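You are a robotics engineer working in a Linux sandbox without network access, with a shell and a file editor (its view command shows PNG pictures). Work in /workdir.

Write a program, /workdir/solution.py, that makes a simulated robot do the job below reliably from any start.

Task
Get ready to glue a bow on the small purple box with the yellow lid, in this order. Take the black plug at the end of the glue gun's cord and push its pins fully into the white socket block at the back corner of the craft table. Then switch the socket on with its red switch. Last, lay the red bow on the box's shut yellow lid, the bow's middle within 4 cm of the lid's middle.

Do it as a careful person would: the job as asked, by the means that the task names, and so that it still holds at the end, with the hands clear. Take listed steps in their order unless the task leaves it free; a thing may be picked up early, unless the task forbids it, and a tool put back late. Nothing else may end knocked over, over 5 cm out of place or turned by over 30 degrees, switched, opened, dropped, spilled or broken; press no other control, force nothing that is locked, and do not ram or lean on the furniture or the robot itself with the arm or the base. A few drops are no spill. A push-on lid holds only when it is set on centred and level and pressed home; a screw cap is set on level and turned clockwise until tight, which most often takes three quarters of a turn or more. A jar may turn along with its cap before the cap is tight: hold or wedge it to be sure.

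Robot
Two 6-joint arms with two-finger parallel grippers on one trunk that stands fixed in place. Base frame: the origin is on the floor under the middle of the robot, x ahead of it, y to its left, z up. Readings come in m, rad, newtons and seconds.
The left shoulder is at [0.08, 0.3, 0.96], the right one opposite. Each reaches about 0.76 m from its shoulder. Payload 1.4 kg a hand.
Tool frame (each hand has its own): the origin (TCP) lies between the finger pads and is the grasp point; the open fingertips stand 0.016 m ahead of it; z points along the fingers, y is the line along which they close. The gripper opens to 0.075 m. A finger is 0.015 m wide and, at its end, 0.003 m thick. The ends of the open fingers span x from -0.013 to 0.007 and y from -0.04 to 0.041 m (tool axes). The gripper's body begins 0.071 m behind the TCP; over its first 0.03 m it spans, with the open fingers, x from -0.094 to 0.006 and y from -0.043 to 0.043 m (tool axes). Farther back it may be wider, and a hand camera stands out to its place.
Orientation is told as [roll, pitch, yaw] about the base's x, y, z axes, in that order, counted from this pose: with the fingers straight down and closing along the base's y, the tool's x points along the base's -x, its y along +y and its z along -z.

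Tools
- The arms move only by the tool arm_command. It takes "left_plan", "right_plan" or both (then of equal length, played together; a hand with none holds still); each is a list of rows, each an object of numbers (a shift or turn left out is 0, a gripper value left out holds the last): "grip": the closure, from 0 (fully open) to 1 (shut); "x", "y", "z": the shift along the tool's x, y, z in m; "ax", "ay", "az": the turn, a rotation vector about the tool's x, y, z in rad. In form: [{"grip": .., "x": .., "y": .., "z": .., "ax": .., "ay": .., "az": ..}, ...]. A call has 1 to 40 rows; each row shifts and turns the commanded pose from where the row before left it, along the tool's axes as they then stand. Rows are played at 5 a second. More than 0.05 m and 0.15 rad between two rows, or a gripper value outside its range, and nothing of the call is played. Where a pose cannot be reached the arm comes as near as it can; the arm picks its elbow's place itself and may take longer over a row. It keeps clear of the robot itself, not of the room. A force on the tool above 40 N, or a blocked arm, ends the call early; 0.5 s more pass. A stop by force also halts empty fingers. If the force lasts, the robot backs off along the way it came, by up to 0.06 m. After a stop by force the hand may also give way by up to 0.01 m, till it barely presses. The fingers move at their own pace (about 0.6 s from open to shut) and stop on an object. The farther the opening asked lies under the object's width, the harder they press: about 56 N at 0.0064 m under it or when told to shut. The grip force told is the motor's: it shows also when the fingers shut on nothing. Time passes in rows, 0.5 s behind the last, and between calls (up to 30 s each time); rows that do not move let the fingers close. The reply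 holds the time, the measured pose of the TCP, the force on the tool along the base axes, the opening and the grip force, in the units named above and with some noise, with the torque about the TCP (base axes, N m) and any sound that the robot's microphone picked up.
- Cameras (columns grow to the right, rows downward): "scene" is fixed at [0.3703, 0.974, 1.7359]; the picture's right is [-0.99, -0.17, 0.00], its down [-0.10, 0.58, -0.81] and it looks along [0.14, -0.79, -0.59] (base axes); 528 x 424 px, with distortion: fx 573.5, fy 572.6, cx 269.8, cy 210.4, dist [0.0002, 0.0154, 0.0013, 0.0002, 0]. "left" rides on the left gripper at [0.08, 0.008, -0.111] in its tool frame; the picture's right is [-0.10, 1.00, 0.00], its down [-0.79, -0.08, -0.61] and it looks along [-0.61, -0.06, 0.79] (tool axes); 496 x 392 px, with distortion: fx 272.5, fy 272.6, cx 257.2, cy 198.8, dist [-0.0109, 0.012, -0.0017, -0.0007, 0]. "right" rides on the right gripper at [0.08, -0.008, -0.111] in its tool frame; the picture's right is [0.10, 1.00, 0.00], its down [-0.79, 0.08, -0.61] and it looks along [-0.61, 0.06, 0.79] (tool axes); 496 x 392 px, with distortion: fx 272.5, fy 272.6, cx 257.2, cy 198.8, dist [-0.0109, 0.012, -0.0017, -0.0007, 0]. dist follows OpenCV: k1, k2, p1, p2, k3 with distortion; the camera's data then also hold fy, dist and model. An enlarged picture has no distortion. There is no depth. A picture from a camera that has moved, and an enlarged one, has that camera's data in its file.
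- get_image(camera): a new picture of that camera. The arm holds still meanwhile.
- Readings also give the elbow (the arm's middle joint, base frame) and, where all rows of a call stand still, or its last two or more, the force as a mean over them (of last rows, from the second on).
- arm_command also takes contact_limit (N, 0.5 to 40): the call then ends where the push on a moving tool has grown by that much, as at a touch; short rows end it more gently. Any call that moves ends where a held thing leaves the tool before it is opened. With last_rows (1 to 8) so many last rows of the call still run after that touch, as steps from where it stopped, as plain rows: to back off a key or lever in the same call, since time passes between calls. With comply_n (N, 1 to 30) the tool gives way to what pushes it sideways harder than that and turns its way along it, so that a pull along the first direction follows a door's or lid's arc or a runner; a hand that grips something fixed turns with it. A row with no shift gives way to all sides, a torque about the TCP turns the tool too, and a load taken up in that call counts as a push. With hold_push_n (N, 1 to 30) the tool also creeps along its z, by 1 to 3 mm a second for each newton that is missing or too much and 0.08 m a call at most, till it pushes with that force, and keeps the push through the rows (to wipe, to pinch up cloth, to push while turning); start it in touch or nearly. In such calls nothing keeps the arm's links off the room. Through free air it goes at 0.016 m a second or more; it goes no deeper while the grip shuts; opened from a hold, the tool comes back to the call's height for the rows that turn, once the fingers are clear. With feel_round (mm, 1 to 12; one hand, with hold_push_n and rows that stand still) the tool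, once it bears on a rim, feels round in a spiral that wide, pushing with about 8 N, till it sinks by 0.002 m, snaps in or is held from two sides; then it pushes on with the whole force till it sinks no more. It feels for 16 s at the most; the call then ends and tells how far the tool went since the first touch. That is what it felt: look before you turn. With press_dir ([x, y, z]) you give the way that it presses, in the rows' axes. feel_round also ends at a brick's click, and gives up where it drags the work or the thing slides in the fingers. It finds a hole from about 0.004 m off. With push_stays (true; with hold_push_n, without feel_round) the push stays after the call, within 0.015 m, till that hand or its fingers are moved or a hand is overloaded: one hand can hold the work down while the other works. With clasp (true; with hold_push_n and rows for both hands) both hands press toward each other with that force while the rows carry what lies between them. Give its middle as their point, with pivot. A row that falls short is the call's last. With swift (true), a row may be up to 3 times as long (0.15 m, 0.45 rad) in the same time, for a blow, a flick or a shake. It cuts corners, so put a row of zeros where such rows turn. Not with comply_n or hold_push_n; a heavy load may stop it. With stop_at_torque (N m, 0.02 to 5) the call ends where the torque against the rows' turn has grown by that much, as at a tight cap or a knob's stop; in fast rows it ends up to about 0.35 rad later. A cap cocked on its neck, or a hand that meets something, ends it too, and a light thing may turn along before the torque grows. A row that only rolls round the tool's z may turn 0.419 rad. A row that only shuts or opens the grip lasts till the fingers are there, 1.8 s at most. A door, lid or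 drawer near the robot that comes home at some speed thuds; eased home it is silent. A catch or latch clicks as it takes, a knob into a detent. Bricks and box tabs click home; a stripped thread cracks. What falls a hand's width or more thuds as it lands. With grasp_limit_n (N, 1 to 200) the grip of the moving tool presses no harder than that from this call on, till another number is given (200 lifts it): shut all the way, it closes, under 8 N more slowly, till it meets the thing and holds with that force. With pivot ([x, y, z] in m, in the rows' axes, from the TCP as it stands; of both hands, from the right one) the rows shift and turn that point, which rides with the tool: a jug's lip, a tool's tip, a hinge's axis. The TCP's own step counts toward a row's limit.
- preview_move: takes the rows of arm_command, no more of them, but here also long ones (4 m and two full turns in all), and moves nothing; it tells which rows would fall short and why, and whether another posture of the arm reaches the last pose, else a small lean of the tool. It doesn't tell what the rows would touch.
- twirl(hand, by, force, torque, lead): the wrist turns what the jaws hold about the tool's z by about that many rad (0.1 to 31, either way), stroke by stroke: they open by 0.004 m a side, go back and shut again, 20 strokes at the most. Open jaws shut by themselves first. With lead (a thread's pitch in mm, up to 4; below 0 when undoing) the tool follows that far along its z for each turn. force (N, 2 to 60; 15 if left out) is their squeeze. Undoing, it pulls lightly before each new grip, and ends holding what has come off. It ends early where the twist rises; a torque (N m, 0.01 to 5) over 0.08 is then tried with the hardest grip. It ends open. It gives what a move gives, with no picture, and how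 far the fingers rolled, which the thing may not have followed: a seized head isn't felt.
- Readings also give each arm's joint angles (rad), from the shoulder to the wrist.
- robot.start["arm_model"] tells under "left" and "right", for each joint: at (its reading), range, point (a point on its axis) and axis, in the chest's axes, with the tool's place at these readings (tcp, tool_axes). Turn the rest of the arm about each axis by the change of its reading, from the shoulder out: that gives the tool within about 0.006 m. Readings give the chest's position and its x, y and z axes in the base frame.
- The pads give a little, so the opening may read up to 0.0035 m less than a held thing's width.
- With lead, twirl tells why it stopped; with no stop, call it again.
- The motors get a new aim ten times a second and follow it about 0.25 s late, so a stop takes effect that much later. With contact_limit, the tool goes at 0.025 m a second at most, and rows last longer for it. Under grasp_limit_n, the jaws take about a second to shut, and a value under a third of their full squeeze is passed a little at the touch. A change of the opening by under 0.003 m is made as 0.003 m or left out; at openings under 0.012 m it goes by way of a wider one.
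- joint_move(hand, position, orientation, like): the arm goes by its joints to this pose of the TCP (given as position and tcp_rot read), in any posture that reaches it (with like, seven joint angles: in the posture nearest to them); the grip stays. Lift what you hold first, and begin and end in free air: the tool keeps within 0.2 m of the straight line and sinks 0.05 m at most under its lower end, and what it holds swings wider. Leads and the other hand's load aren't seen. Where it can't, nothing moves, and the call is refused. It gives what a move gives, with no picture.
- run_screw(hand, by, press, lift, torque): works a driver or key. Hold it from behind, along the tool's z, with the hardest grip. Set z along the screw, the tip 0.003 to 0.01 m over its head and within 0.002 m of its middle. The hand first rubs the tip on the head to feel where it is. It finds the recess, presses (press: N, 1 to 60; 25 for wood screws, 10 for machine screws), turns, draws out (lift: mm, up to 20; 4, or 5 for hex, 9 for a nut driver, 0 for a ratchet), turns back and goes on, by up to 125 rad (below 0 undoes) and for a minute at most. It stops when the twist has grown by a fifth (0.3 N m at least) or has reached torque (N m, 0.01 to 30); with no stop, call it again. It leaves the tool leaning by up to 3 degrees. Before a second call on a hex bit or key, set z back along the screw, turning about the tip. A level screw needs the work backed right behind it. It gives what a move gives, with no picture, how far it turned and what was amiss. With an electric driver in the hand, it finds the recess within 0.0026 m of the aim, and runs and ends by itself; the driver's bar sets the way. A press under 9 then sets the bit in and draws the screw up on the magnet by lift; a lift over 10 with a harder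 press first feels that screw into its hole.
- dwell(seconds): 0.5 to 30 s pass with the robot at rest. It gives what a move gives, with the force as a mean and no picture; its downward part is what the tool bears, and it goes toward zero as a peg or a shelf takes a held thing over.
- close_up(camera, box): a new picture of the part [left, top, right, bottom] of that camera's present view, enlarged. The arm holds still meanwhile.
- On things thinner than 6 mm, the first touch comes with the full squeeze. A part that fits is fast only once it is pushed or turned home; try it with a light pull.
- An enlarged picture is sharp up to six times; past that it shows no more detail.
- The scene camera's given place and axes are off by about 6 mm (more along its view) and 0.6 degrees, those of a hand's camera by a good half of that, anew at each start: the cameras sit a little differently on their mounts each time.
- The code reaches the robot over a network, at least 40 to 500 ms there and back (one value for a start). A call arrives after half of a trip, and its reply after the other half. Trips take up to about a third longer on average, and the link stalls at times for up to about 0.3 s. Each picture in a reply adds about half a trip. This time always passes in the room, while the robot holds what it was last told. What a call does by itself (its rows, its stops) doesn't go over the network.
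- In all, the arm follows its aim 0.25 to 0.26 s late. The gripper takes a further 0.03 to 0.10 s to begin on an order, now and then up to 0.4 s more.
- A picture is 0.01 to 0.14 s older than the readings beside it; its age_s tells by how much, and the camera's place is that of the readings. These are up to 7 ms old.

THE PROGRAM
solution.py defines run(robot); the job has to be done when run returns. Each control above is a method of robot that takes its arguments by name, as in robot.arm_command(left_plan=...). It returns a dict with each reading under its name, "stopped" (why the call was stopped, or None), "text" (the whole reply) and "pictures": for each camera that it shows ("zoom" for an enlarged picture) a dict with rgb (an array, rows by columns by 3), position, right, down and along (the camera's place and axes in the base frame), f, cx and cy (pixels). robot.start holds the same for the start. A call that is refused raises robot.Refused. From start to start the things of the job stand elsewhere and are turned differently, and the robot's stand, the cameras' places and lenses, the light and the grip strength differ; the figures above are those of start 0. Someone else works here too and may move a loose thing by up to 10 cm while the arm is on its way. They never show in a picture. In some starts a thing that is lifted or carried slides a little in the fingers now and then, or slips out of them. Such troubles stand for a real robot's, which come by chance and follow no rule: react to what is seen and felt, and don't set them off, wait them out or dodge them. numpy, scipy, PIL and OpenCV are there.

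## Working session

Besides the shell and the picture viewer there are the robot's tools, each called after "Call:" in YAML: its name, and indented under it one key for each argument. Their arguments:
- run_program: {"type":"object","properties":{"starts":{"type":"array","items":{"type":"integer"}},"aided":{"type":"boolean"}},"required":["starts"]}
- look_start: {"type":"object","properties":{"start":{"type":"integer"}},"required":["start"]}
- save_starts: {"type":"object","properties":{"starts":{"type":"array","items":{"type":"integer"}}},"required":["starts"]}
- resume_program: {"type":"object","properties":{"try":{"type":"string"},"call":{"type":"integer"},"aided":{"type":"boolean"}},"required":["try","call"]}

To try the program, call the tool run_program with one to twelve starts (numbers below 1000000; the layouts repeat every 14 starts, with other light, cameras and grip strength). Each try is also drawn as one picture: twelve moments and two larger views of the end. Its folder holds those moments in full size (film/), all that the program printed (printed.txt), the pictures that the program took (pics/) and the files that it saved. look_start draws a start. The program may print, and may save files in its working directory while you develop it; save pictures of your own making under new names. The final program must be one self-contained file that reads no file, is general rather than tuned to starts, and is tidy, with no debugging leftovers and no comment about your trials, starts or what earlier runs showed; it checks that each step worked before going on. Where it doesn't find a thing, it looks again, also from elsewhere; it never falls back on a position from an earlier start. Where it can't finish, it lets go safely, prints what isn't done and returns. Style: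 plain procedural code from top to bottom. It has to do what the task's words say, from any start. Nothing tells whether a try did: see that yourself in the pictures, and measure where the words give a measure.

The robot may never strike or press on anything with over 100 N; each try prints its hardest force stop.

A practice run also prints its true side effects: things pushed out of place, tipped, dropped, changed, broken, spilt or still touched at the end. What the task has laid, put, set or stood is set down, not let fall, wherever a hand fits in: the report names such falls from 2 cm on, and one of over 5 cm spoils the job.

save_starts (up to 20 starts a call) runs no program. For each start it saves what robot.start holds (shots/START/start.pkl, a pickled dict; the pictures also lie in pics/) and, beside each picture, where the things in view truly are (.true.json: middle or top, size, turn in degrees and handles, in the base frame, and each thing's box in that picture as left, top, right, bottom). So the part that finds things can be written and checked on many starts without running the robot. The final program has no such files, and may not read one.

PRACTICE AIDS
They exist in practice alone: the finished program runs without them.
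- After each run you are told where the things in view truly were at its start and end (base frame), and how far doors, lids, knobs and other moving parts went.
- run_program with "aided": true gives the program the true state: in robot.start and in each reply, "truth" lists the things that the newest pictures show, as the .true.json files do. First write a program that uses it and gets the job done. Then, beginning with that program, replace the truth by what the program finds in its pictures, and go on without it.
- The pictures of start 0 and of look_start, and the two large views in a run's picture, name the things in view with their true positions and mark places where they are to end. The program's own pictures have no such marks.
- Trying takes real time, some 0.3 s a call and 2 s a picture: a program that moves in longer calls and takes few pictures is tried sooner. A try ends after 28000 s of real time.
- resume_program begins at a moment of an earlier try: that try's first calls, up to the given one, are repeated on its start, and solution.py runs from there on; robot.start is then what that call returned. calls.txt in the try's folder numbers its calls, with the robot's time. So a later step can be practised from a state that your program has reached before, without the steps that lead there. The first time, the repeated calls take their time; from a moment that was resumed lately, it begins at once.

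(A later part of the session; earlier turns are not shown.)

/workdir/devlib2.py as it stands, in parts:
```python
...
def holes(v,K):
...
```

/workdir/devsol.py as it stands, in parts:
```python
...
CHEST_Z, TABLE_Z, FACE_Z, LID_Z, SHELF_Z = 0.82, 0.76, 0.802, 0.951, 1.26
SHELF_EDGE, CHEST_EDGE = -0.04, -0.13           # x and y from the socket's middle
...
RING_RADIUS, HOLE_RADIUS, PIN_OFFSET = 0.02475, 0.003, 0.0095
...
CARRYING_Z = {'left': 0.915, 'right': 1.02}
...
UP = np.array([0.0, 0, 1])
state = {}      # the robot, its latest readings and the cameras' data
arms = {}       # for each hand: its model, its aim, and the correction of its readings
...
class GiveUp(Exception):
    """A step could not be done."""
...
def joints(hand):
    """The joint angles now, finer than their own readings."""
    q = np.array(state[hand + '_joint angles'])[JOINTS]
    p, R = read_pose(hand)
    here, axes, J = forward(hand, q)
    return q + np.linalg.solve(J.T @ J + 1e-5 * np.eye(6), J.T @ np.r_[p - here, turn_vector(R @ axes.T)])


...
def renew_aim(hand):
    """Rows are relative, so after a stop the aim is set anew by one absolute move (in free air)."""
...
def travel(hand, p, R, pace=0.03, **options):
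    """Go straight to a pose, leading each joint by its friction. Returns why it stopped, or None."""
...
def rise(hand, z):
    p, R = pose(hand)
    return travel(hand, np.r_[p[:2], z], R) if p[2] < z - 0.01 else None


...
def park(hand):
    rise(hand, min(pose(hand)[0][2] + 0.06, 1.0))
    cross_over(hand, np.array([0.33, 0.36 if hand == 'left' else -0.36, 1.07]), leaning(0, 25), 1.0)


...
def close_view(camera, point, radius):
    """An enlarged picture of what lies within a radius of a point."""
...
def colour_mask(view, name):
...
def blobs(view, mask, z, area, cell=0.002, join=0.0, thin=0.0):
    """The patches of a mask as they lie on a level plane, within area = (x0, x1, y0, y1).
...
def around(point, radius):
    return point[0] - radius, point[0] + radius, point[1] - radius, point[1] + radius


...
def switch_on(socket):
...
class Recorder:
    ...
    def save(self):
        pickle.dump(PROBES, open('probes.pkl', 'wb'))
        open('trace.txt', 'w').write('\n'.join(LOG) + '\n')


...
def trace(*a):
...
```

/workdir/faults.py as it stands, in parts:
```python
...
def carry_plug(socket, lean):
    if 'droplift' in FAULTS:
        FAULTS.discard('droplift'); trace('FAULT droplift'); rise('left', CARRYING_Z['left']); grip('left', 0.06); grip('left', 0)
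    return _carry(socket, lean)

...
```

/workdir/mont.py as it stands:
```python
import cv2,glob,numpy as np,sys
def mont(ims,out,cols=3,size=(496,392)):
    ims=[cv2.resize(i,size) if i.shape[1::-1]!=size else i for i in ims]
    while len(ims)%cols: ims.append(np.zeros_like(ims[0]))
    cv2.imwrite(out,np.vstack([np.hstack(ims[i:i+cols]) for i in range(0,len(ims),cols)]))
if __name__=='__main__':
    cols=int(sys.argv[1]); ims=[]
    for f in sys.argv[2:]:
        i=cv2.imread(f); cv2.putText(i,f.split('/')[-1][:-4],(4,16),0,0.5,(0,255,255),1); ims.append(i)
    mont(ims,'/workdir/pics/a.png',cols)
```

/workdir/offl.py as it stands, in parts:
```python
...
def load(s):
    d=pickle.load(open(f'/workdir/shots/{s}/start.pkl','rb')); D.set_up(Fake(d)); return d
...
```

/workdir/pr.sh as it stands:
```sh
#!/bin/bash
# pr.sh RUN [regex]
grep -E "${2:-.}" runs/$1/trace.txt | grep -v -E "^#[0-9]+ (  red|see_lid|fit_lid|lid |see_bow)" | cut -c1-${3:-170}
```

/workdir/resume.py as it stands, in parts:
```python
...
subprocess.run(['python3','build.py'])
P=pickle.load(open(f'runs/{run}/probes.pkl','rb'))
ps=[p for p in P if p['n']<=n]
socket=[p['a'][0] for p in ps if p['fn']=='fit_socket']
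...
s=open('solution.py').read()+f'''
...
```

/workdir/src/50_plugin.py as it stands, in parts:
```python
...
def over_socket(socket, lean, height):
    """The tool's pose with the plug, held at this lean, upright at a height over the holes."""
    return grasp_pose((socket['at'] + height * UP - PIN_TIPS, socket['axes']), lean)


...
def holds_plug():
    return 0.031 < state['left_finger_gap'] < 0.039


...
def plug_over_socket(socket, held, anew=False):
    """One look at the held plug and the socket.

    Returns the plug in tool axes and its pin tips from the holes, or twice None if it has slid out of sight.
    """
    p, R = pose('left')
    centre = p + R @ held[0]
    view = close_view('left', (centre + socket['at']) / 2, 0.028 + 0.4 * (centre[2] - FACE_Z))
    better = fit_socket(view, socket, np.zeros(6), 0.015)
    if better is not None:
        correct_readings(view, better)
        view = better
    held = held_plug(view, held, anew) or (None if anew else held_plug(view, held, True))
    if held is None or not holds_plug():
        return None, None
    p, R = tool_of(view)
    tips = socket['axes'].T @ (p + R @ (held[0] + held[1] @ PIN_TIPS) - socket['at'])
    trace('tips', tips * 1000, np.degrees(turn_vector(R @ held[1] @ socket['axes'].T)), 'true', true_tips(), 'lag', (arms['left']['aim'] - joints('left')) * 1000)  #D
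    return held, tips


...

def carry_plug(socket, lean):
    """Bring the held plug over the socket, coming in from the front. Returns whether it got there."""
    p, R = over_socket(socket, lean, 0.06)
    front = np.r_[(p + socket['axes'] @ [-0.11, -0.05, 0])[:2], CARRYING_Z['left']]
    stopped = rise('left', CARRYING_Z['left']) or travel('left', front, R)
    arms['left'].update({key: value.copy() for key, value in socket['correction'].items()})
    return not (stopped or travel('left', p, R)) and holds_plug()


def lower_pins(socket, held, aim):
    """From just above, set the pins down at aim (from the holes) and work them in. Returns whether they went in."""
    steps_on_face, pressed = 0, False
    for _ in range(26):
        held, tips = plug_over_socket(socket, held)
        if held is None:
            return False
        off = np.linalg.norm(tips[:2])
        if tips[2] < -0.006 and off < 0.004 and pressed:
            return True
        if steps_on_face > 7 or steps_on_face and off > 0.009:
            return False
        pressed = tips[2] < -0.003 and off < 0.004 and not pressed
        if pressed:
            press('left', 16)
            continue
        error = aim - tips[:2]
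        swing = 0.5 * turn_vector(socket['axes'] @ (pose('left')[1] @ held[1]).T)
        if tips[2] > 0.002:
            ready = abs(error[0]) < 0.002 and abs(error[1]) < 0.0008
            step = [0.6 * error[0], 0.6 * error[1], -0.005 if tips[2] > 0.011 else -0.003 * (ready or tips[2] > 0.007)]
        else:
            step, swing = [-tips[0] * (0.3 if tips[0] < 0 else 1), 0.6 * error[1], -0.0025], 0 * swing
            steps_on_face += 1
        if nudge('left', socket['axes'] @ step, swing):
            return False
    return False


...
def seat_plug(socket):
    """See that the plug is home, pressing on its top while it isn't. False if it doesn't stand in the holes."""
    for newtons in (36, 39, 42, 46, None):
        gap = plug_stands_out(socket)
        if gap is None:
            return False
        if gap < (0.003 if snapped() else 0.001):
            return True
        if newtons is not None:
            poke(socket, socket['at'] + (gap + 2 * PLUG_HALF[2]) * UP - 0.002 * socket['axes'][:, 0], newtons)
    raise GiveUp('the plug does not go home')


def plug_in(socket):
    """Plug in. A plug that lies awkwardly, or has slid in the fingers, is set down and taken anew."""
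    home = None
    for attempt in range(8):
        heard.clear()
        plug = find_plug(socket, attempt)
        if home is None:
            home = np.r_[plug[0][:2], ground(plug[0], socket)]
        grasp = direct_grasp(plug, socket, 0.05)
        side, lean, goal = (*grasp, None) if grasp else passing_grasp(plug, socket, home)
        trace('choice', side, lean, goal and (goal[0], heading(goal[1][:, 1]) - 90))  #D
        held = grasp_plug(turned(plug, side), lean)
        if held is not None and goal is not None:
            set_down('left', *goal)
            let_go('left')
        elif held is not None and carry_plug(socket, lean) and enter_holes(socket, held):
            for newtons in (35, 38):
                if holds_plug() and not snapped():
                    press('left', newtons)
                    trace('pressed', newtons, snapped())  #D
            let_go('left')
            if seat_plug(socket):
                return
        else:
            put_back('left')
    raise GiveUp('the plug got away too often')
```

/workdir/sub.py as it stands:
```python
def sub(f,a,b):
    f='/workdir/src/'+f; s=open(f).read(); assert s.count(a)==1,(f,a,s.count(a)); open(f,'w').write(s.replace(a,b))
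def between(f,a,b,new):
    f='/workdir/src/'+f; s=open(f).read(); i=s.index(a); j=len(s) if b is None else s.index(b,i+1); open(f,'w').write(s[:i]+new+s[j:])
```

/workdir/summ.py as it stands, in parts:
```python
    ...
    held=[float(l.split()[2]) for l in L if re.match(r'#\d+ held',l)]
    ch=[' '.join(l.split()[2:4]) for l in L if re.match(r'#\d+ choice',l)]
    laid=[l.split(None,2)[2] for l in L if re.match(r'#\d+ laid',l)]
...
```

Call:
resume_program:
  try: "runs/026_start201"
  call: 86
  aided: true

```text
start 201: the program ran to its end; ended at 186 s after 21 calls; force stops 0; side effects: glue gun plug is still touched; picture: runs/028_start201/film.png
truly, at the start (base frame, m): glue gun plug middle [0.445, 0.138, 0.841], turned 163.0 degrees; table socket middle [0.63, 0.35, 0.791], turned -90.0 degrees; socket switch middle [0.63, 0.282, 0.803], turned to -11.0 degrees (shut -11.0, open 11.0); bow middle [0.51, -0.214, 0.825], turned 48.0 degrees; keepsake box middle [0.438, -0.476, 0.882], turned -108.0 degrees; ink pad middle [0.365, -0.2, 0.827], turned -93.0 degrees; stick-on gem middle [0.495, -0.13, 0.825], turned -90.0 degrees; glue gun cord middle [0.27, 0.37, 0.769]; dial middle [0.67, -0.23, 0.868], turned to 0.0 degrees (shut 0.0, open 355.0); kitchen timer middle [0.67, -0.23, 0.837], turned -90.0 degrees; hot glue stick middle [0.49, 0.47, 0.867], slid to 0.0 (shut 0.0, open 0.049); keepsake box drawer middle [0.421, -0.47, 0.842], slid to 0.0 (shut 0.0, open 0.095); backing card middle [0.495, -0.107, 0.82], turned -90.0 degrees; keepsake box lid middle [0.434, -0.475, 0.948], turned to -0.0 degrees (shut 0.0, open 110.0); top craft chest drawer middle [0.452, -0.18, 0.697], slid to 0.0 (shut 0.0, open 0.353);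 stick-on gem middle [0.495, -0.085, 0.825], turned -90.0 degrees
truly, at the end (base frame, m): glue gun plug middle [0.623, 0.351, 0.874], turned 89.0 degrees; table socket middle [0.63, 0.35, 0.791], turned -90.0 degrees; socket switch middle [0.63, 0.282, 0.803], turned to -11.0 degrees (shut -11.0, open 11.0); bow middle [0.51, -0.214, 0.825], turned 48.0 degrees; keepsake box middle [0.438, -0.476, 0.882], turned -108.0 degrees; hot glue stick middle [0.49, 0.47, 0.867], slid to 0.0 (shut 0.0, open 0.049); keepsake box lid middle [0.434, -0.475, 0.948], turned to -0.0 degrees (shut 0.0, open 110.0); glue gun middle [0.49, 0.554, 0.815], turned 90.0 degrees; bead jar lid middle [0.67, 0.12, 0.909], turned -90.0 degrees; bead jar middle [0.67, 0.12, 0.866], turned -90.0 degrees; glue gun trigger middle [0.49, 0.547, 0.807], turned to -0.0 degrees (shut 0.0, open 24.0); glue gun cord middle [0.393, 0.413, 0.773]; bow middle [0.666, 0.58, 0.765], turned -81.0 degrees; keepsake box drawer middle [0.421, -0.47, 0.842], slid to 0.0 (shut 0.0, open 0.095); ink pad middle [0.365, -0.2, 0.827], turned -93.0 degrees; bow middle [0.621, 0.63, 0.765], turned -88.0 degrees
truly, parts that move: socket switch turns from -11 (shut) to 11 (open) degrees: -11 at the start, -11 to -10.9 on the way, -11 at the end; dial turns from 0 (shut) to 355 (open) degrees: 0 at the start, 0 to 0 on the way, 0 at the end; hot glue stick slides from 0 (shut) to 49 (open) mm: 0 at the start, 0 to 0 on the way, 0 at the end; keepsake box drawer slides from 0 (shut) to 95 (open) mm: 0 at the start, 0 to 0 on the way, 0 at the end; keepsake box lid turns from 0 (shut) to 110 (open) degrees: -0 at the start, -0 to -0 on the way, -0 at the end; top craft chest drawer slides from 0 (shut) to 353 (open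) mm: 0 at the start, 0 to 0 on the way, 0 at the end; glue gun trigger turns from 0 (shut) to 24 (open) degrees: -0 at the start, -0 to -0 on the way, -0 at the end; small spray bottle trigger turns from 0 (shut) to 20 (open) degrees: -0 at the start, -0 to -0 on the way, -0 at the end
lean 33 [0.6194 0.3443 0.8937]
#43 ring 83 30 [0.037 -0.061 -0.128] [-0.272 0.446 -0.970]
#43 held 0.840 [0.2 0.2 9.7] [0.0 6.3 0.1] -147.000
#43 tips [-8.1 -3.6 51.8] [-0.1 5.5 0.3] true [-6 -3 52.5] yaw 90 tilt 7 lag [-0.6 -1.6 5.8 -13.3 0.8 0.1]
#47 ring 90 30 [0.048 -0.030 -0.029] [-0.0 2.0 0.1]
#47 held 0.860 [0.4 0.2 9.4] [0.0 6.5 0.0] -147.000
#47 tips [-7.2 3.2 57.6] [0.2 7.0 0.0] true [-4 3 57.5] yaw 90 tilt 8 lag [5.7 23.0 -29.2 12.5 6.7 -1.6]
#54 ring 76 28 [-0.102 0.287 -0.160] [0.8 -1.5 1.1]
#54 held 0.840 [1.5 0.2 10.2] [0.1 11.2 -0.1] -147.000
#54 tips [-6.6 -2.3 56.4] [0.1 12.0 -0.4] true [-2 -2 56.5] yaw 89 tilt 13 lag [-2.8 1.2 8.3 -5.0 -1.1 -2.7]
#60 ring 90 30 [-0.002 -0.290 -0.058] [-0.4 2.4 -0.9]
#60 held 0.850 [1.5 0.3 10.2] [0.1 11.1 -0.2] -147.000
#60 tips [-11.4 1.2 50.7] [0.3 11.7 -0.3] true [-7 1 50.5] yaw 89 tilt 13 lag [1.9 22.4 -29.5 8.1 5.8 6.0]
```

```bash
cd /workdir/runs/028_start201/pics && python3 ../../../mont.py 5 $(ls *_zoom.png *_scene.png | grep -v ^000 | sort) && python3 -c "
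import cv2; i=cv2.imread('/workdir/pics/a.png'); cv2.imwrite('/workdir/pics/a.png',cv2.resize(i,None,fx=.8,fy=.8,interpolation=cv2.INTER_AREA))"
```

```text
(no output)
```

View /workdir/pics/a.png

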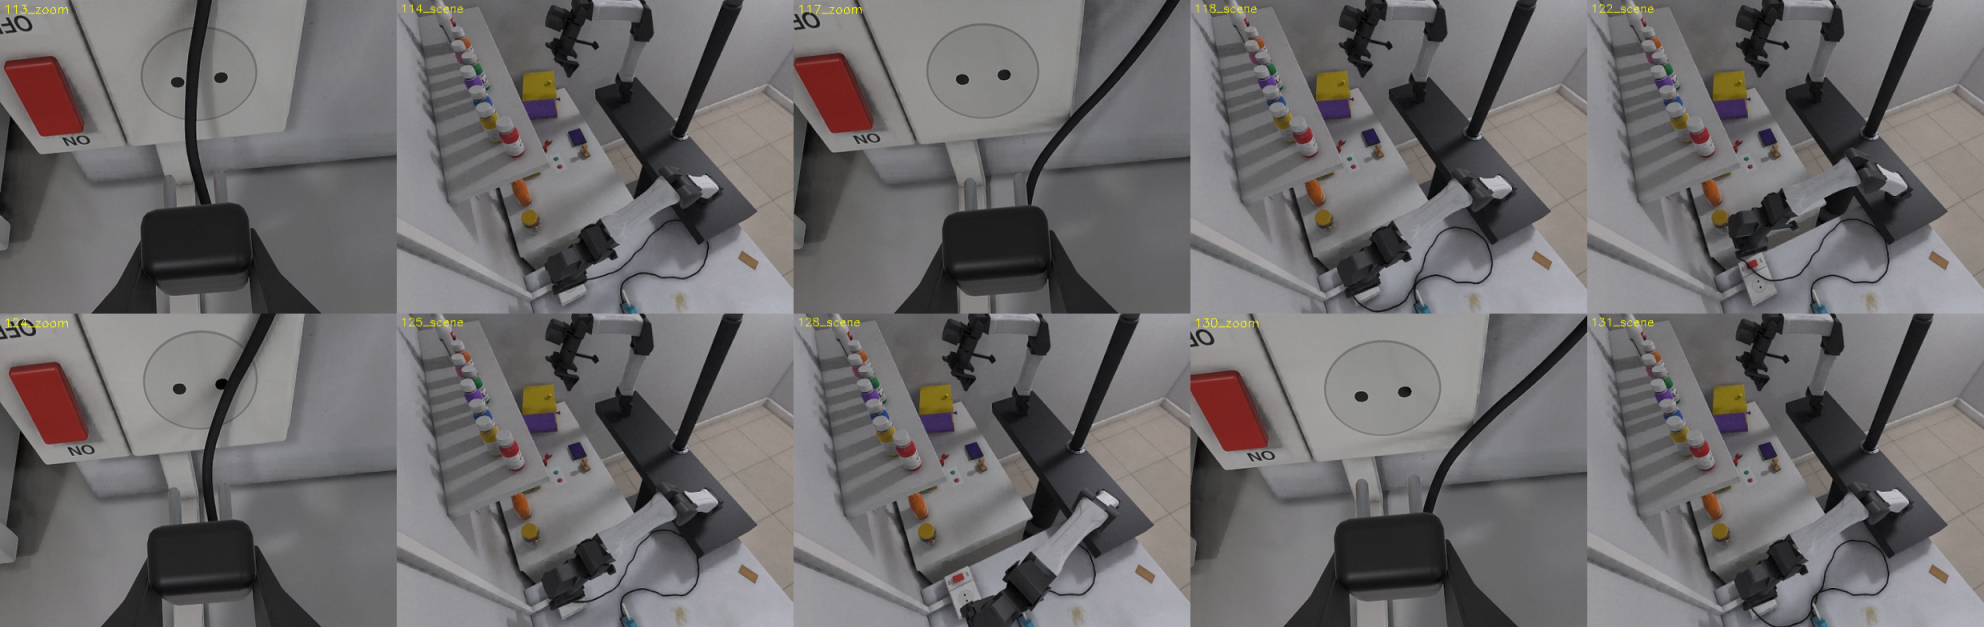

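```bash
cd /workdir && cat > /tmp/t4.py <<'E'
from sub import sub, between
between('50_plugin.py','def carry_plug(','def lower_pins(','''def cord_crosses(socket):
    """Whether the hand's camera shows the cord across the socket's ring."""
    view = close_view('left', socket['at'], 0.05)
    found = blobs(view, colour_mask(view, 'black'), FACE_Z, around(socket['at'], RING_RADIUS), 0.001)
    trace('cord', [round(b['length'], 3) for b in found])  #D
    return any(b['length'] > 0.02 for b in found)


def carry_plug(socket, side, lean):
    """Bring the held plug over the socket, coming in from the front. Returns whether it got there.

    A cord that leaves the plug's far end may trail back under the pins; it is then lifted off to the side.
    """
    p, R = over_socket(socket, lean, 0.06)
    front = np.r_[(p + socket['axes'] @ [-0.11, -0.05, 0])[:2], CARRYING_Z['left']]
    stopped = rise('left', CARRYING_Z['left']) or travel('left', front, R)
    arms['left'].update({key: value.copy() for key, value in socket['correction'].items()})
    detour = [p + 0.1 * UP, p + socket['axes'] @ [-0.02, 0.1, 0.08], p]
    for way in ([p], detour, detour):
        if stopped or any(travel('left', point, R) for point in way) or not holds_plug():
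            return False
        if side == 0 or not cord_crosses(socket):
            return True
    return False


''')
sub('50_plugin.py','carry_plug(socket, lean) and enter_holes','carry_plug(socket, side, lean) and enter_holes')
sub('50_plugin.py','''    """See that the plug is home, pressing on its top while it isn't. False if it doesn't stand in the holes."""''',
'''    """See that the plug is home, pressing on its top while it isn't. Returns whether it is."""''')
sub('50_plugin.py','''    raise GiveUp('the plug does not go home')
''','''    return False
''')
sub('50_plugin.py','''"""Plug in. A plug that lies awkwardly, or has slid in the fingers, is set down and taken anew."""''','''"""Plug in. A plug that lies awkwardly, has slid in the fingers or does not go home is taken anew."""''')
sub('50_plugin.py',"the plug got away too often","the plug would not go in")
E
PYTHONPATH=.:$PYTHONPATH python3 /tmp/t4.py && sed -i 's/def carry_plug(socket, lean):/def carry_plug(socket, side, lean):/; s/return _carry(socket, lean)/return _carry(socket, side, lean)/' faults.py && python3 build.py && cat > /tmp/cord2.py <<'E'
import glob,re
from offl import *
for f in sorted(glob.glob('runs/02[1-8]_*/trace.txt')):
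    L=open(f).read().split('\n')
    ch=[l for l in L if re.match(r'#\d+ choice',l)]
    if '028' not in f and (not ch or ch[-1].split()[2]!='180'): continue
    n0=int(ch[-1].split()[0][1:]) if ch else 0
    P=[p for p in pickle.load(open(f.replace('trace.txt','probes.pkl'),'rb')) if p['fn']=='fit_socket' and p['n']>n0]
    for p in P[:4 if '028' in f else 1]:
        v=dict(p['view'],rgb=p['view']['rgb'].astype(np.float32)); s=p['a'][0]
        print(f[5:-10],[round(float(b['length']),3) for b in D.blobs(v,D.colour_mask(v,'black'),D.FACE_Z,D.around(s['at'],D.RING_RADIUS),0.001)],end='; ')
E
PYTHONPATH=.:$PYTHONPATH python3 /tmp/cord2.py; tail -8 runs/026_start201/calls.txt; python3 resume.py 027_start201 40 <<'E'
state['shelf_x'] = socket['at'][0] + SHELF_EDGE
for hand in arms:
    arms[hand].update(aim=joints(hand), aim_known=False); renew_aim(hand)
plug_in(socket)
switch_on(socket)
park('left')
E
```

```text
1474 lines
021_start74 [0.005, 0.005]; 021_start77 [0.005, 0.005]; 021_start79 [0.005, 0.005]; 021_start81 [0.005, 0.005]; 022_start91 [0.005, 0.005]; 022_start93 [0.005, 0.005]; 023_start88 [0.005, 0.005]; 024_start100 [0.005, 0.005]; 024_start102 [0.005, 0.005]; 024_start105 [0.005, 0.005]; 024_start107 [0.005, 0.005]; 024_start109 [0.005, 0.005]; 025_start119 [0.005, 0.005]; 027_start207 [0.005, 0.005]; 028_start201 [0.051, 0.005, 0.005]; 028_start201 [0.005, 0.005]; 028_start201 [0.042, 0.005]; 028_start201 [0.005, 0.005]; 207 318.1 s arm_command
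208 318.5 s close_up
209 321.2 s arm_command
210 323.3 s arm_command
211 325.5 s arm_command
212 328.8 s arm_command
213 330.7 s arm_command
214 332.4 s arm_command
1474 lines
arms from call 40
```

Call:
resume_program:
  try: "runs/026_start201"
  call: 149
  aided: true

```text
start 201: the program ran to its end; ended at 1273 s after 637 calls; force stops 0; side effects: none; picture: runs/029_start201/film.png
truly, at the start (base frame, m): glue gun plug middle [0.445, 0.138, 0.841], turned 163.0 degrees; table socket middle [0.63, 0.35, 0.791], turned -90.0 degrees; socket switch middle [0.63, 0.282, 0.803], turned to -11.0 degrees (shut -11.0, open 11.0); bow middle [0.51, -0.214, 0.825], turned 48.0 degrees; keepsake box middle [0.438, -0.476, 0.882], turned -108.0 degrees; ink pad middle [0.365, -0.2, 0.827], turned -93.0 degrees; stick-on gem middle [0.495, -0.13, 0.825], turned -90.0 degrees; glue gun cord middle [0.27, 0.37, 0.769]; dial middle [0.67, -0.23, 0.868], turned to 0.0 degrees (shut 0.0, open 355.0); kitchen timer middle [0.67, -0.23, 0.837], turned -90.0 degrees; hot glue stick middle [0.49, 0.47, 0.867], slid to 0.0 (shut 0.0, open 0.049); keepsake box drawer middle [0.421, -0.47, 0.842], slid to 0.0 (shut 0.0, open 0.095); backing card middle [0.495, -0.107, 0.82], turned -90.0 degrees; keepsake box lid middle [0.434, -0.475, 0.948], turned to -0.0 degrees (shut 0.0, open 110.0); top craft chest drawer middle [0.452, -0.18, 0.697], slid to 0.0 (shut 0.0, open 0.353); stick-on gem middle [0.495, -0.085, 0.825], turned -90.0 degrees
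truly, at the end (base frame, m): glue gun plug middle [0.621, 0.343, 0.828], turned 170.0 degrees; table socket middle [0.63, 0.35, 0.791], turned -90.0 degrees; socket switch middle [0.63, 0.282, 0.803], turned to -11.0 degrees (shut -11.0, open 11.0); bow middle [0.51, -0.214, 0.825], turned 48.0 degrees; keepsake box middle [0.438, -0.476, 0.882], turned -108.0 degrees; keepsake box lid middle [0.434, -0.475, 0.948], turned to -0.0 degrees (shut 0.0, open 110.0); glue gun cord middle [0.352, 0.373, 0.774]; keepsake box drawer middle [0.421, -0.47, 0.842], slid to 0.0 (shut 0.0, open 0.095); ink pad middle [0.365, -0.2, 0.827], turned -93.0 degrees; hot glue stick middle [0.49, 0.47, 0.867], slid to 0.0 (shut 0.0, open 0.049); rubber stamp middle [0.37, -0.1, 0.851], turned -82.0 degrees; stick-on gem middle [0.495, -0.13, 0.825], turned -90.0 degrees; glue gun middle [0.49, 0.554, 0.815], turned 90.0 degrees; backing card middle [0.495, -0.107, 0.82], turned -90.0 degrees; cardboard scrap middle [0.02, 0.55, 0.762], turned -65.0 degrees; stick-on gem middle [0.495, -0.085, 0.825], turned -90.0 degrees
truly, parts that move: socket switch turns from -11 (shut) to 11 (open) degrees: -11 at the start, -11 to -11 on the way, -11 at the end; dial turns from 0 (shut) to 355 (open) degrees: 0 at the start, 0 to 0 on the way, 0 at the end; hot glue stick slides from 0 (shut) to 49 (open) mm: 0 at the start, 0 to 0 on the way, 0 at the end; keepsake box drawer slides from 0 (shut) to 95 (open) mm: 0 at the start, 0 to 0 on the way, 0 at the end; keepsake box lid turns from 0 (shut) to 110 (open) degrees: -0 at the start, -0 to -0 on the way, -0 at the end; top craft chest drawer slides from 0 (shut) to 353 (open) mm: 0 at the start, 0 to 0 on the way, 0 at the end; small spray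 bottle trigger turns from 0 (shut) to 20 (open) degrees: -0 at the start, -0 to -0 on the way, -0 at the end; glue gun trigger turns from 0 (shut) to 24 (open) degrees: -0 at the start, -0 to -0 on the way, -0 at the end
.7 -75.0] [-0.0 1.3 -0.2] [0.630 0.343 0.833] [0.629, 0.346, 0.82] 94.0 13 [0.794, 0.846]
#609 grasp 0.035 0.940 [13.0 4.9 -31.7] [0.809 -0.473 0.905] [0.629 0.345 0.833] [0.629, 0.346, 0.82] 94.0 13 [0.794, 0.846]
#611 grasp 0.000 0.890 [-0.618 -0.571 0.504] [-0.085 -0.462 -0.053] [0.629 0.345 0.833] [0.629, 0.346, 0.82] 94.0 13 [0.794, 0.846]
#612 gap 0.035 57.300
#616 cord [np.float64(0.051), np.float64(0.005), np.float64(0.005)]
#620 cord [np.float64(0.052), np.float64(0.005)]
#624 cord [np.float64(0.052), np.float64(0.005)]
#637 down [20.1 15.4 11.4 8.4 6.0 5.9 5.6 5.1 4.8 4.6 4.2]
#643 see_plug 4 0.190 [0.670 0.193 0.710] -122.174 3.028 [0.621, 0.343, 0.828] 170.0 90 [0.802, 0.853]
#643 see_plug 12 0.210 [0.645 0.159 0.709] -27.581 48.193 [0.621, 0.343, 0.828] 170.0 90 [0.802, 0.853]
#644 see_plug 4 0.210 [0.552 0.250 0.794] -208.403 0.947 [0.621, 0.343, 0.828] 170.0 90 [0.802, 0.853]
#644 see_plug 12 0.250 [0.420 0.201 0.707] -112.466 -41.529 [0.621, 0.343, 0.828] 170.0 90 [0.802, 0.853]
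#645 see_plug 4 0.360 [0.264 0.235 0.791] -82.911 1.548 [0.621, 0.343, 0.828] 170.0 90 [0.802, 0.853]
#645 see_plug 12 0.310 [0.272 0.233 0.781] -180.859 41.217 [0.621, 0.343, 0.828] 170.0 90 [0.802, 0.853]
#655 see_plug 4 0.050 [0.802 0.048 0.868] -89.637 -0.770 [0.621, 0.343, 0.828] 170.0 90 [0.802, 0.853]
#655 see_plug 12 0.230 [0.801 0.035 0.852] -164.609 -40.398 [0.621, 0.343, 0.828] 170.0 90 [0.802, 0.853]
#656 see_plug 2 0.390 [0.720 0.330 0.765] -273.307 3.226 [0.621, 0.343, 0.828] 170.0 90 [0.802, 0.853]
#656 see_plug 10 0.620 [0.720 0.329 0.778] -92.459 -43.629 [0.621, 0.343, 0.828] 170.0 90 [0.802, 0.853]
#658 see_plug 2 0.440 [0.637 0.335 0.824] -92.352 -7.244 [0.621, 0.343, 0.828] 170.0 90 [0.802, 0.853]
#658 see_plug 6 0.600 [0.634 0.324 0.823] -269.713 42.613 [0.621, 0.343, 0.828] 170.0 90 [0.802, 0.853]
#668 see_plug 4 0.180 [0.142 -0.075 0.835] -1.491 1.115 [0.621, 0.343, 0.828] 170.0 90 [0.802, 0.853]
#668 see_plug 12 0.170 [0.139 -0.084 0.823] -351.966 45.259 [0.621, 0.343, 0.828] 170.0 90 [0.802, 0.853]
#673 see_plug 2 0.320 [0.557 0.233 0.797] -280.895 -1.628 [0.621, 0.343, 0.828] 170.0 90 [0.802, 0.853]
#673 see_plug 9 0.320 [0.557 0.233 0.797] -280.895 -1.628 [0.621, 0.343, 0.828] 170.0 90 [0.802, 0.853]
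#677 see_plug 3 0.410 [0.628 0.332 0.842] -317.996 -6.497 [0.621, 0.343, 0.828] 170.0 90 [0.802, 0.853]
#677 see_plug 10 0.400 [0.630 0.327 0.823] -319.809 -39.844 [0.621, 0.343, 0.828] 170.0 90 [0.802, 0.853]
not done: the plug was not found
```

```bash
cd /workdir && ./pr.sh 029_start201 'choice|cord|gap|stop|text|in socket|pressed|see_plug [0-9]+ 0.[789]|down' 190 | head -70; python3 - <<'E'
import re,glob,pickle,cv2,numpy as np,sys
sys.path.insert(0,'.')
from mont import mont
L=open('runs/029_start201/trace.txt').read().split('\n')
ns=[int(l.split()[0][1:]) for l in L if re.match(r'#\d+ cord',l)]
calls=[l.split() for l in open('runs/029_start201/calls.txt')]
pics=sorted(glob.glob('runs/029_start201/pics/*_zoom.png'))
zc=[int(c[0]) for c in calls if c[3]=='close_up']
print(len(pics),len(zc),calls[0],calls[-1])
zc=zc[-len(pics):]
ims=[]
for n in ns[:10]:
    im=cv2.imread(pics[zc.index(n-40+149)]); cv2.putText(im,str(n),(4,24),0,0.8,(0,255,255),2); ims.append(im)
mont(ims,'pics/a.png',5,(330,261))
E
```

```text
#60 see_plug 4 0.790 [0.627 0.339 0.819] -92.047 -0.581 [0.63, 0.35, 0.81] 90.0 1 [0.788, 0.831]
#60 see_plug 12 0.790 [0.627 0.339 0.819] -92.047 -0.581 [0.63, 0.35, 0.81] 90.0 1 [0.788, 0.831]
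#63 see_plug 4 0.900 [0.628 0.347 0.819] -271.517 2.306 [0.63, 0.35, 0.81] 90.0 1 [0.788, 0.831]
#63 choice 180 36 None
#73 gap 0.035 56.900
#77 cord [np.float64(0.05), np.float64(0.005)]
#81 cord [np.float64(0.053), np.float64(0.005)]
#85 cord [np.float64(0.005), np.float64(0.005), np.float64(0.01)]
#101 stop left stopped in row 8 (left hand): the arm was blocked; the commanded pose is now the measured one
#101 pressed 35 False
#102 stop left stopped in row 7 (left hand): the arm was blocked; the commanded pose is now the measured one
#102 pressed 38 False
#107 in socket 0.890 [-0.1 -0.8 17.7] [0.5 -0.8 17.2] [0.63, 0.35, 0.811] 90.0 1 [0.789, 0.833]
#122 down [17.7 17.4 13.1 9.2 6.1 1.3 -1.6 -2.2 -2.3 -2.8 -2.9 -3.2 -3.5]
#124 stop left stopped in row 8 (left hand): the arm was blocked (hand on something outside); the commanded pose is now the measured one
#128 in socket 0.880 [-0.1 -0.6 15.7] [0.3 -0.7 15.4] [0.63, 0.35, 0.809] 90.0 1 [0.787, 0.831]
#142 down [17.7 14.6 8.0 6.5 3.1 0.3 0.3 -0.3 -0.7 -0.7 -0.8 -1.0]
#144 stop left stopped in row 7 (left hand): the arm was blocked (hand on something outside); the commanded pose is now the measured one
#148 in socket 0.900 [-0.1 -0.9 14.3] [0.2 -0.9 14.1] [0.63, 0.35, 0.808] 90.0 2 [0.785, 0.83]
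#161 down [17.7 9.7 7.1 5.2 2.0 0.5 0.2 -0.1 -0.2 -0.6 -0.8]
#163 stop left stopped in row 8 (left hand): the arm was blocked (hand on something outside); the commanded pose is now the measured one
#167 in socket 0.910 [-0.1 -0.9 14.5] [0.3 -0.9 14.2] [0.63, 0.35, 0.808] 90.0 2 [0.785, 0.83]
#179 down [17.5 13.6 9.9 2.1 2.3 0.4 0.0 -0.2 -0.4 -0.5]
#181 stop left stopped in row 7 (left hand): the arm was blocked (hand on something outside); the commanded pose is now the measured one
#185 in socket 0.910 [-0.1 -0.9 14.6] [0.3 -1.0 14.3] [0.63, 0.35, 0.808] 90.0 2 [0.786, 0.83]
#202 see_plug 4 0.850 [0.628 0.341 0.817] -91.595 -0.231 [0.63, 0.35, 0.808] 90.0 2 [0.786, 0.83]
#205 see_plug 4 0.960 [0.627 0.348 0.815] -271.583 0.711 [0.63, 0.35, 0.808] 90.0 2 [0.786, 0.83]
#205 choice 180 36 None
#214 gap 0.035 56.800
#218 cord [np.float64(0.052), np.float64(0.005), np.float64(0.005)]
#222 cord [np.float64(0.005), np.float64(0.005), np.float64(0.015)]
#244 stop left stopped in row 8 (left hand): the arm was blocked; the commanded pose is now the measured one
#244 pressed 35 False
#245 stop left stopped in row 7 (left hand): the arm was blocked; the commanded pose is now the measured one
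#245 pressed 38 False
#250 in socket 0.920 [0.0 0.1 16.5] [0.0 0.1 16.5] [0.63, 0.35, 0.81] 90.0 1 [0.788, 0.831]
#262 down [16.4 11.9 5.3 1.9 0.9 0.7 0.4 0.4 0.4 0.1]
#264 stop left stopped in row 8 (left hand): the arm was blocked (hand on something outside); the commanded pose is now the measured one
#268 in socket 0.920 [-0.1 -0.5 16.2] [0.1 -0.5 16.1] [0.63, 0.35, 0.809] 90.0 1 [0.788, 0.831]
#281 down [16.4 10.5 5.6 2.7 2.0 0.3 0.1 -0.0 -0.3 -0.4 -0.8]
#283 stop left stopped in row 7 (left hand): the arm was blocked (hand on something outside); the commanded pose is now the measured one
#287 in socket 0.910 [-0.1 -1.0 17.0] [-0.2 -0.9 17.1] [0.63, 0.35, 0.81] 90.0 2 [0.788, 0.833]
#302 down [18.8 16.1 13.8 10.9 9.7 5.0 1.4 1.2 1.4 1.0 0.6 0.5 0.2]
#304 stop left stopped in row 7 (left hand): the arm was blocked (hand on something outside); the commanded pose is now the measured one
#308 in socket 0.910 [-0.1 -0.8 16.2] [0.1 -0.9 16.0] [0.63, 0.35, 0.809] 90.0 2 [0.787, 0.832]
#323 down [20.0 17.8 14.8 9.0 3.4 3.4 0.6 0.5 0.3 0.1 -0.1 -0.5 -0.6]
#325 stop left stopped in row 7 (left hand): the arm was blocked (hand on something outside); the commanded pose is now the measured one
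#329 in socket 0.910 [-0.1 -0.8 16.2] [0.0 -0.8 16.1] [0.63, 0.35, 0.809] 90.0 2 [0.787, 0.832]
#362 see_plug 4 0.780 [0.629 0.335 0.812] -91.957 0.197 [0.63, 0.35, 0.809] 90.0 2 [0.787, 0.832]
#362 see_plug 12 0.780 [0.629 0.335 0.812] -91.957 0.197 [0.63, 0.35, 0.809] 90.0 2 [0.787, 0.832]
#365 see_plug 2 0.780 [0.627 0.346 0.818] -272.533 -1.168 [0.63, 0.35, 0.809] 90.0 2 [0.787, 0.832]
#365 see_plug 10 0.780 [0.627 0.346 0.818] -272.533 -1.168 [0.63, 0.35, 0.809] 90.0 2 [0.787, 0.832]
#365 choice 180 36 None
#375 gap 0.035 56.900
#379 cord [np.float64(0.052), np.float64(0.005), np.float64(0.005)]
#383 cord [np.float64(0.05), np.float64(0.005)]
#387 cord [np.float64(0.052), np.float64(0.005), np.float64(0.005)]
#398 down [19.1 15.7 13.3 13.0 12.8 12.6 12.4 12.0 11.6]
#417 see_plug 4 0.930 [0.628 0.341 0.834] -91.350 -3.960 [0.629, 0.348, 0.82] 90.0 7 [0.795, 0.844]
#420 see_plug 4 0.930 [0.627 0.347 0.831] -271.038 5.754 [0.629, 0.348, 0.82] 90.0 7 [0.795, 0.844]
#420 choice 180 36 None
#430 gap 0.035 56.700
#434 cord [np.float64(0.051), np.float64(0.005), np.float64(0.005)]
#438 cord [np.float64(0.049), np.float64(0.005)]
#442 cord [np.float64(0.052), np.float64(0.005)]
#457 down [20.3 16.1 12.2 6.5 5.4 4.8 1.9 1.7 1.4 0.9 0.6 0.4 0.2]
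#477 see_plug 4 0.950 [0.629 0.340 0.834] -91.136 -3.139 [0.629, 0.348, 0.819] 91.0 8 [0.795, 0.844]
#480 see_plug 4 0.880 [0.627 0.346 0.830] -270.883 4.520 [0.629, 0.348, 0.819] 91.0 8 [0.795, 0.844]
#480 choice 180 36 None
#494 gap 0.035 56.500
156 198 ['1', '0.3', 's', 'get_image'] ['786', '1272.7', 's', 'close_up']
```

View /workdir/pics/a.png

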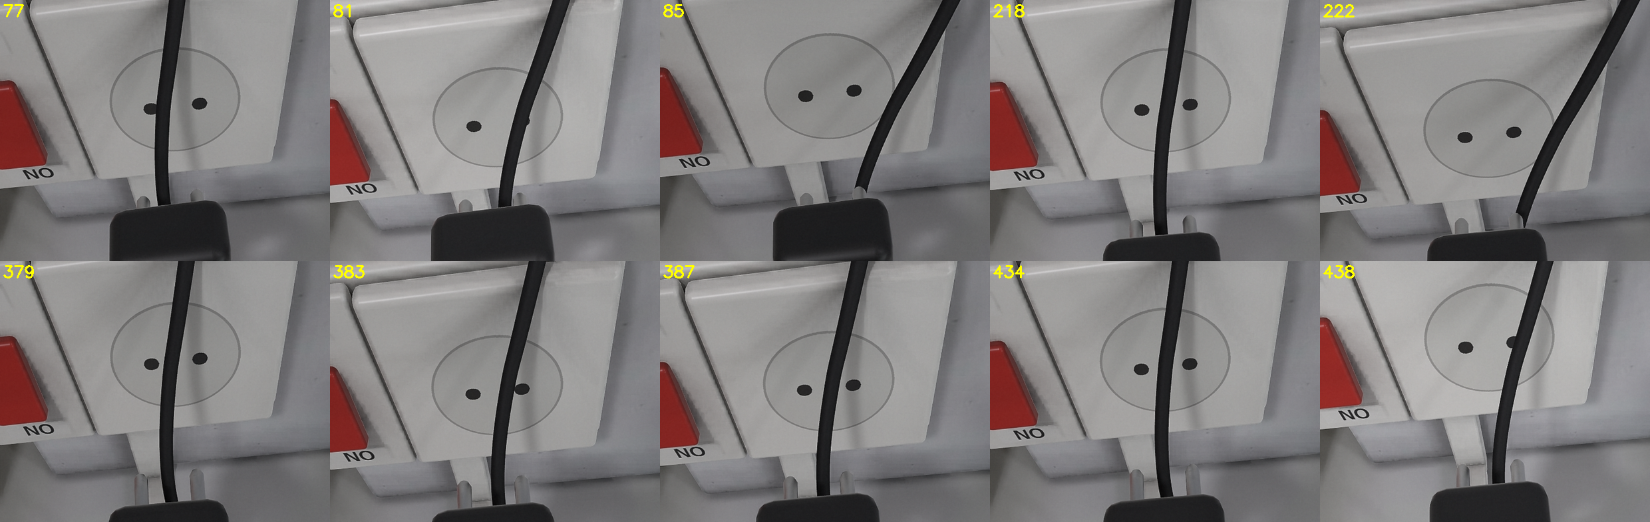

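```bash
cd /workdir && cat > /tmp/side.py <<'E'
import glob,re
from offl import *
bad=0;n=0
for f in sorted(glob.glob('runs/02[1-9]_*/trace.txt')):
    L=open(f).read().split('\n'); last=None
    for l in L:
        if ' see_plug' in l: last=l
        if ' choice' in l and last:
            m=re.match(r'#\d+ see_plug \d+ (\S+) \[.*?\] (\S+) (\S+) \[.*?\] (\S+) (\S+)',last)
            if m:
                n+=1; d=(float(m[2])-float(m[4])+180)%360-180
                if abs(d)>20: print(f,last[:120],l); bad+=1
print(n,bad)
for f in sorted(glob.glob('runs/02[1-8]_*/trace.txt')):
    L=open(f).read().split('\n')
    ch=[l for l in L if re.match(r'#\d+ choice',l)]
    if not ch and '028' not in f: continue
    side=ch[-1].split()[2] if ch else '180'
    n0=int(ch[-1].split()[0][1:]) if ch else 0
    P=[p for p in pickle.load(open(f.replace('trace.txt','probes.pkl'),'rb')) if p['fn']=='fit_socket' and p['n']>n0]
    for p in P[:4 if '028' in f else 1]:
        v=dict(p['view'],rgb=p['view']['rgb'].astype(np.float32)); s=p['a'][0]; x,y=s['at'][:2]
        print(f[5:-10],side,[(round(float(b['length']*1000)),round(float(b['area']/b['length']*1000),1)) for b in D.blobs(v,D.colour_mask(v,'black'),D.FACE_Z,(x-.025,x+.035,y-.035,y+.035),0.0005) if b['length']>0.008],end='; ')
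E
PYTHONPATH=.:$PYTHONPATH python3 /tmp/side.py
```

```text
runs/023_start87/trace.txt #54 see_plug 12 0.950 [0.458 0.166 0.845] -226.508 -43.287 [0.465, 0.151, 0.836] -45.0 45 [0.807, 0.865] #54 choice 180 36 None
51 1
021_start71 0 [(64, 10.7)]; 021_start74 180 []; 021_start76 0 [(62, 10.0)]; 021_start77 180 []; 021_start78 0 [(62, 10.3)]; 021_start79 180 []; 021_start81 180 []; 021_start82 0 [(61, 9.3)]; 022_start84 0 [(61, 10.8)]; 022_start86 0 [(66, 9.6)]; 022_start89 0 [(60, 9.0)]; 022_start91 180 []; 022_start93 180 []; 022_start96 0 [(61, 10.2)]; 023_start87 0 [(66, 9.7)]; 023_start88 180 []; 023_start90 0 [(43, 14.0)]; 023_start92 0 [(63, 10.3)]; 023_start94 0 [(53, 9.8)]; 024_start100 180 []; 024_start101 0 [(65, 10.4)]; 024_start102 180 []; 024_start103 0 [(61, 9.2)]; 024_start104 0 [(63, 9.1)]; 024_start105 180 []; 024_start106 0 [(60, 9.6)]; 024_start107 180 []; 024_start108 0 [(62, 10.1)]; 024_start109 180 []; 025_start110 0 [(60, 9.7)]; 025_start111 0 [(66, 9.9)]; 025_start112 0 [(59, 10.2)]; 025_start113 0 [(55, 11.8)]; 025_start118 0 [(63, 9.5)]; 025_start119 180 []; 025_start122 0 [(63, 9.6)]; 025_start125 0 [(66, 9.7)]; 027_start201 0 [(61, 9.4)]; 027_start204 0 [(61, 10.7)]; 027_start207 180 []; 028_start201 180 [(62, 5.1)]; 028_start201 180 []; 028_start201 180 [(64, 5.8)]; 028_start201 180 []; 
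```

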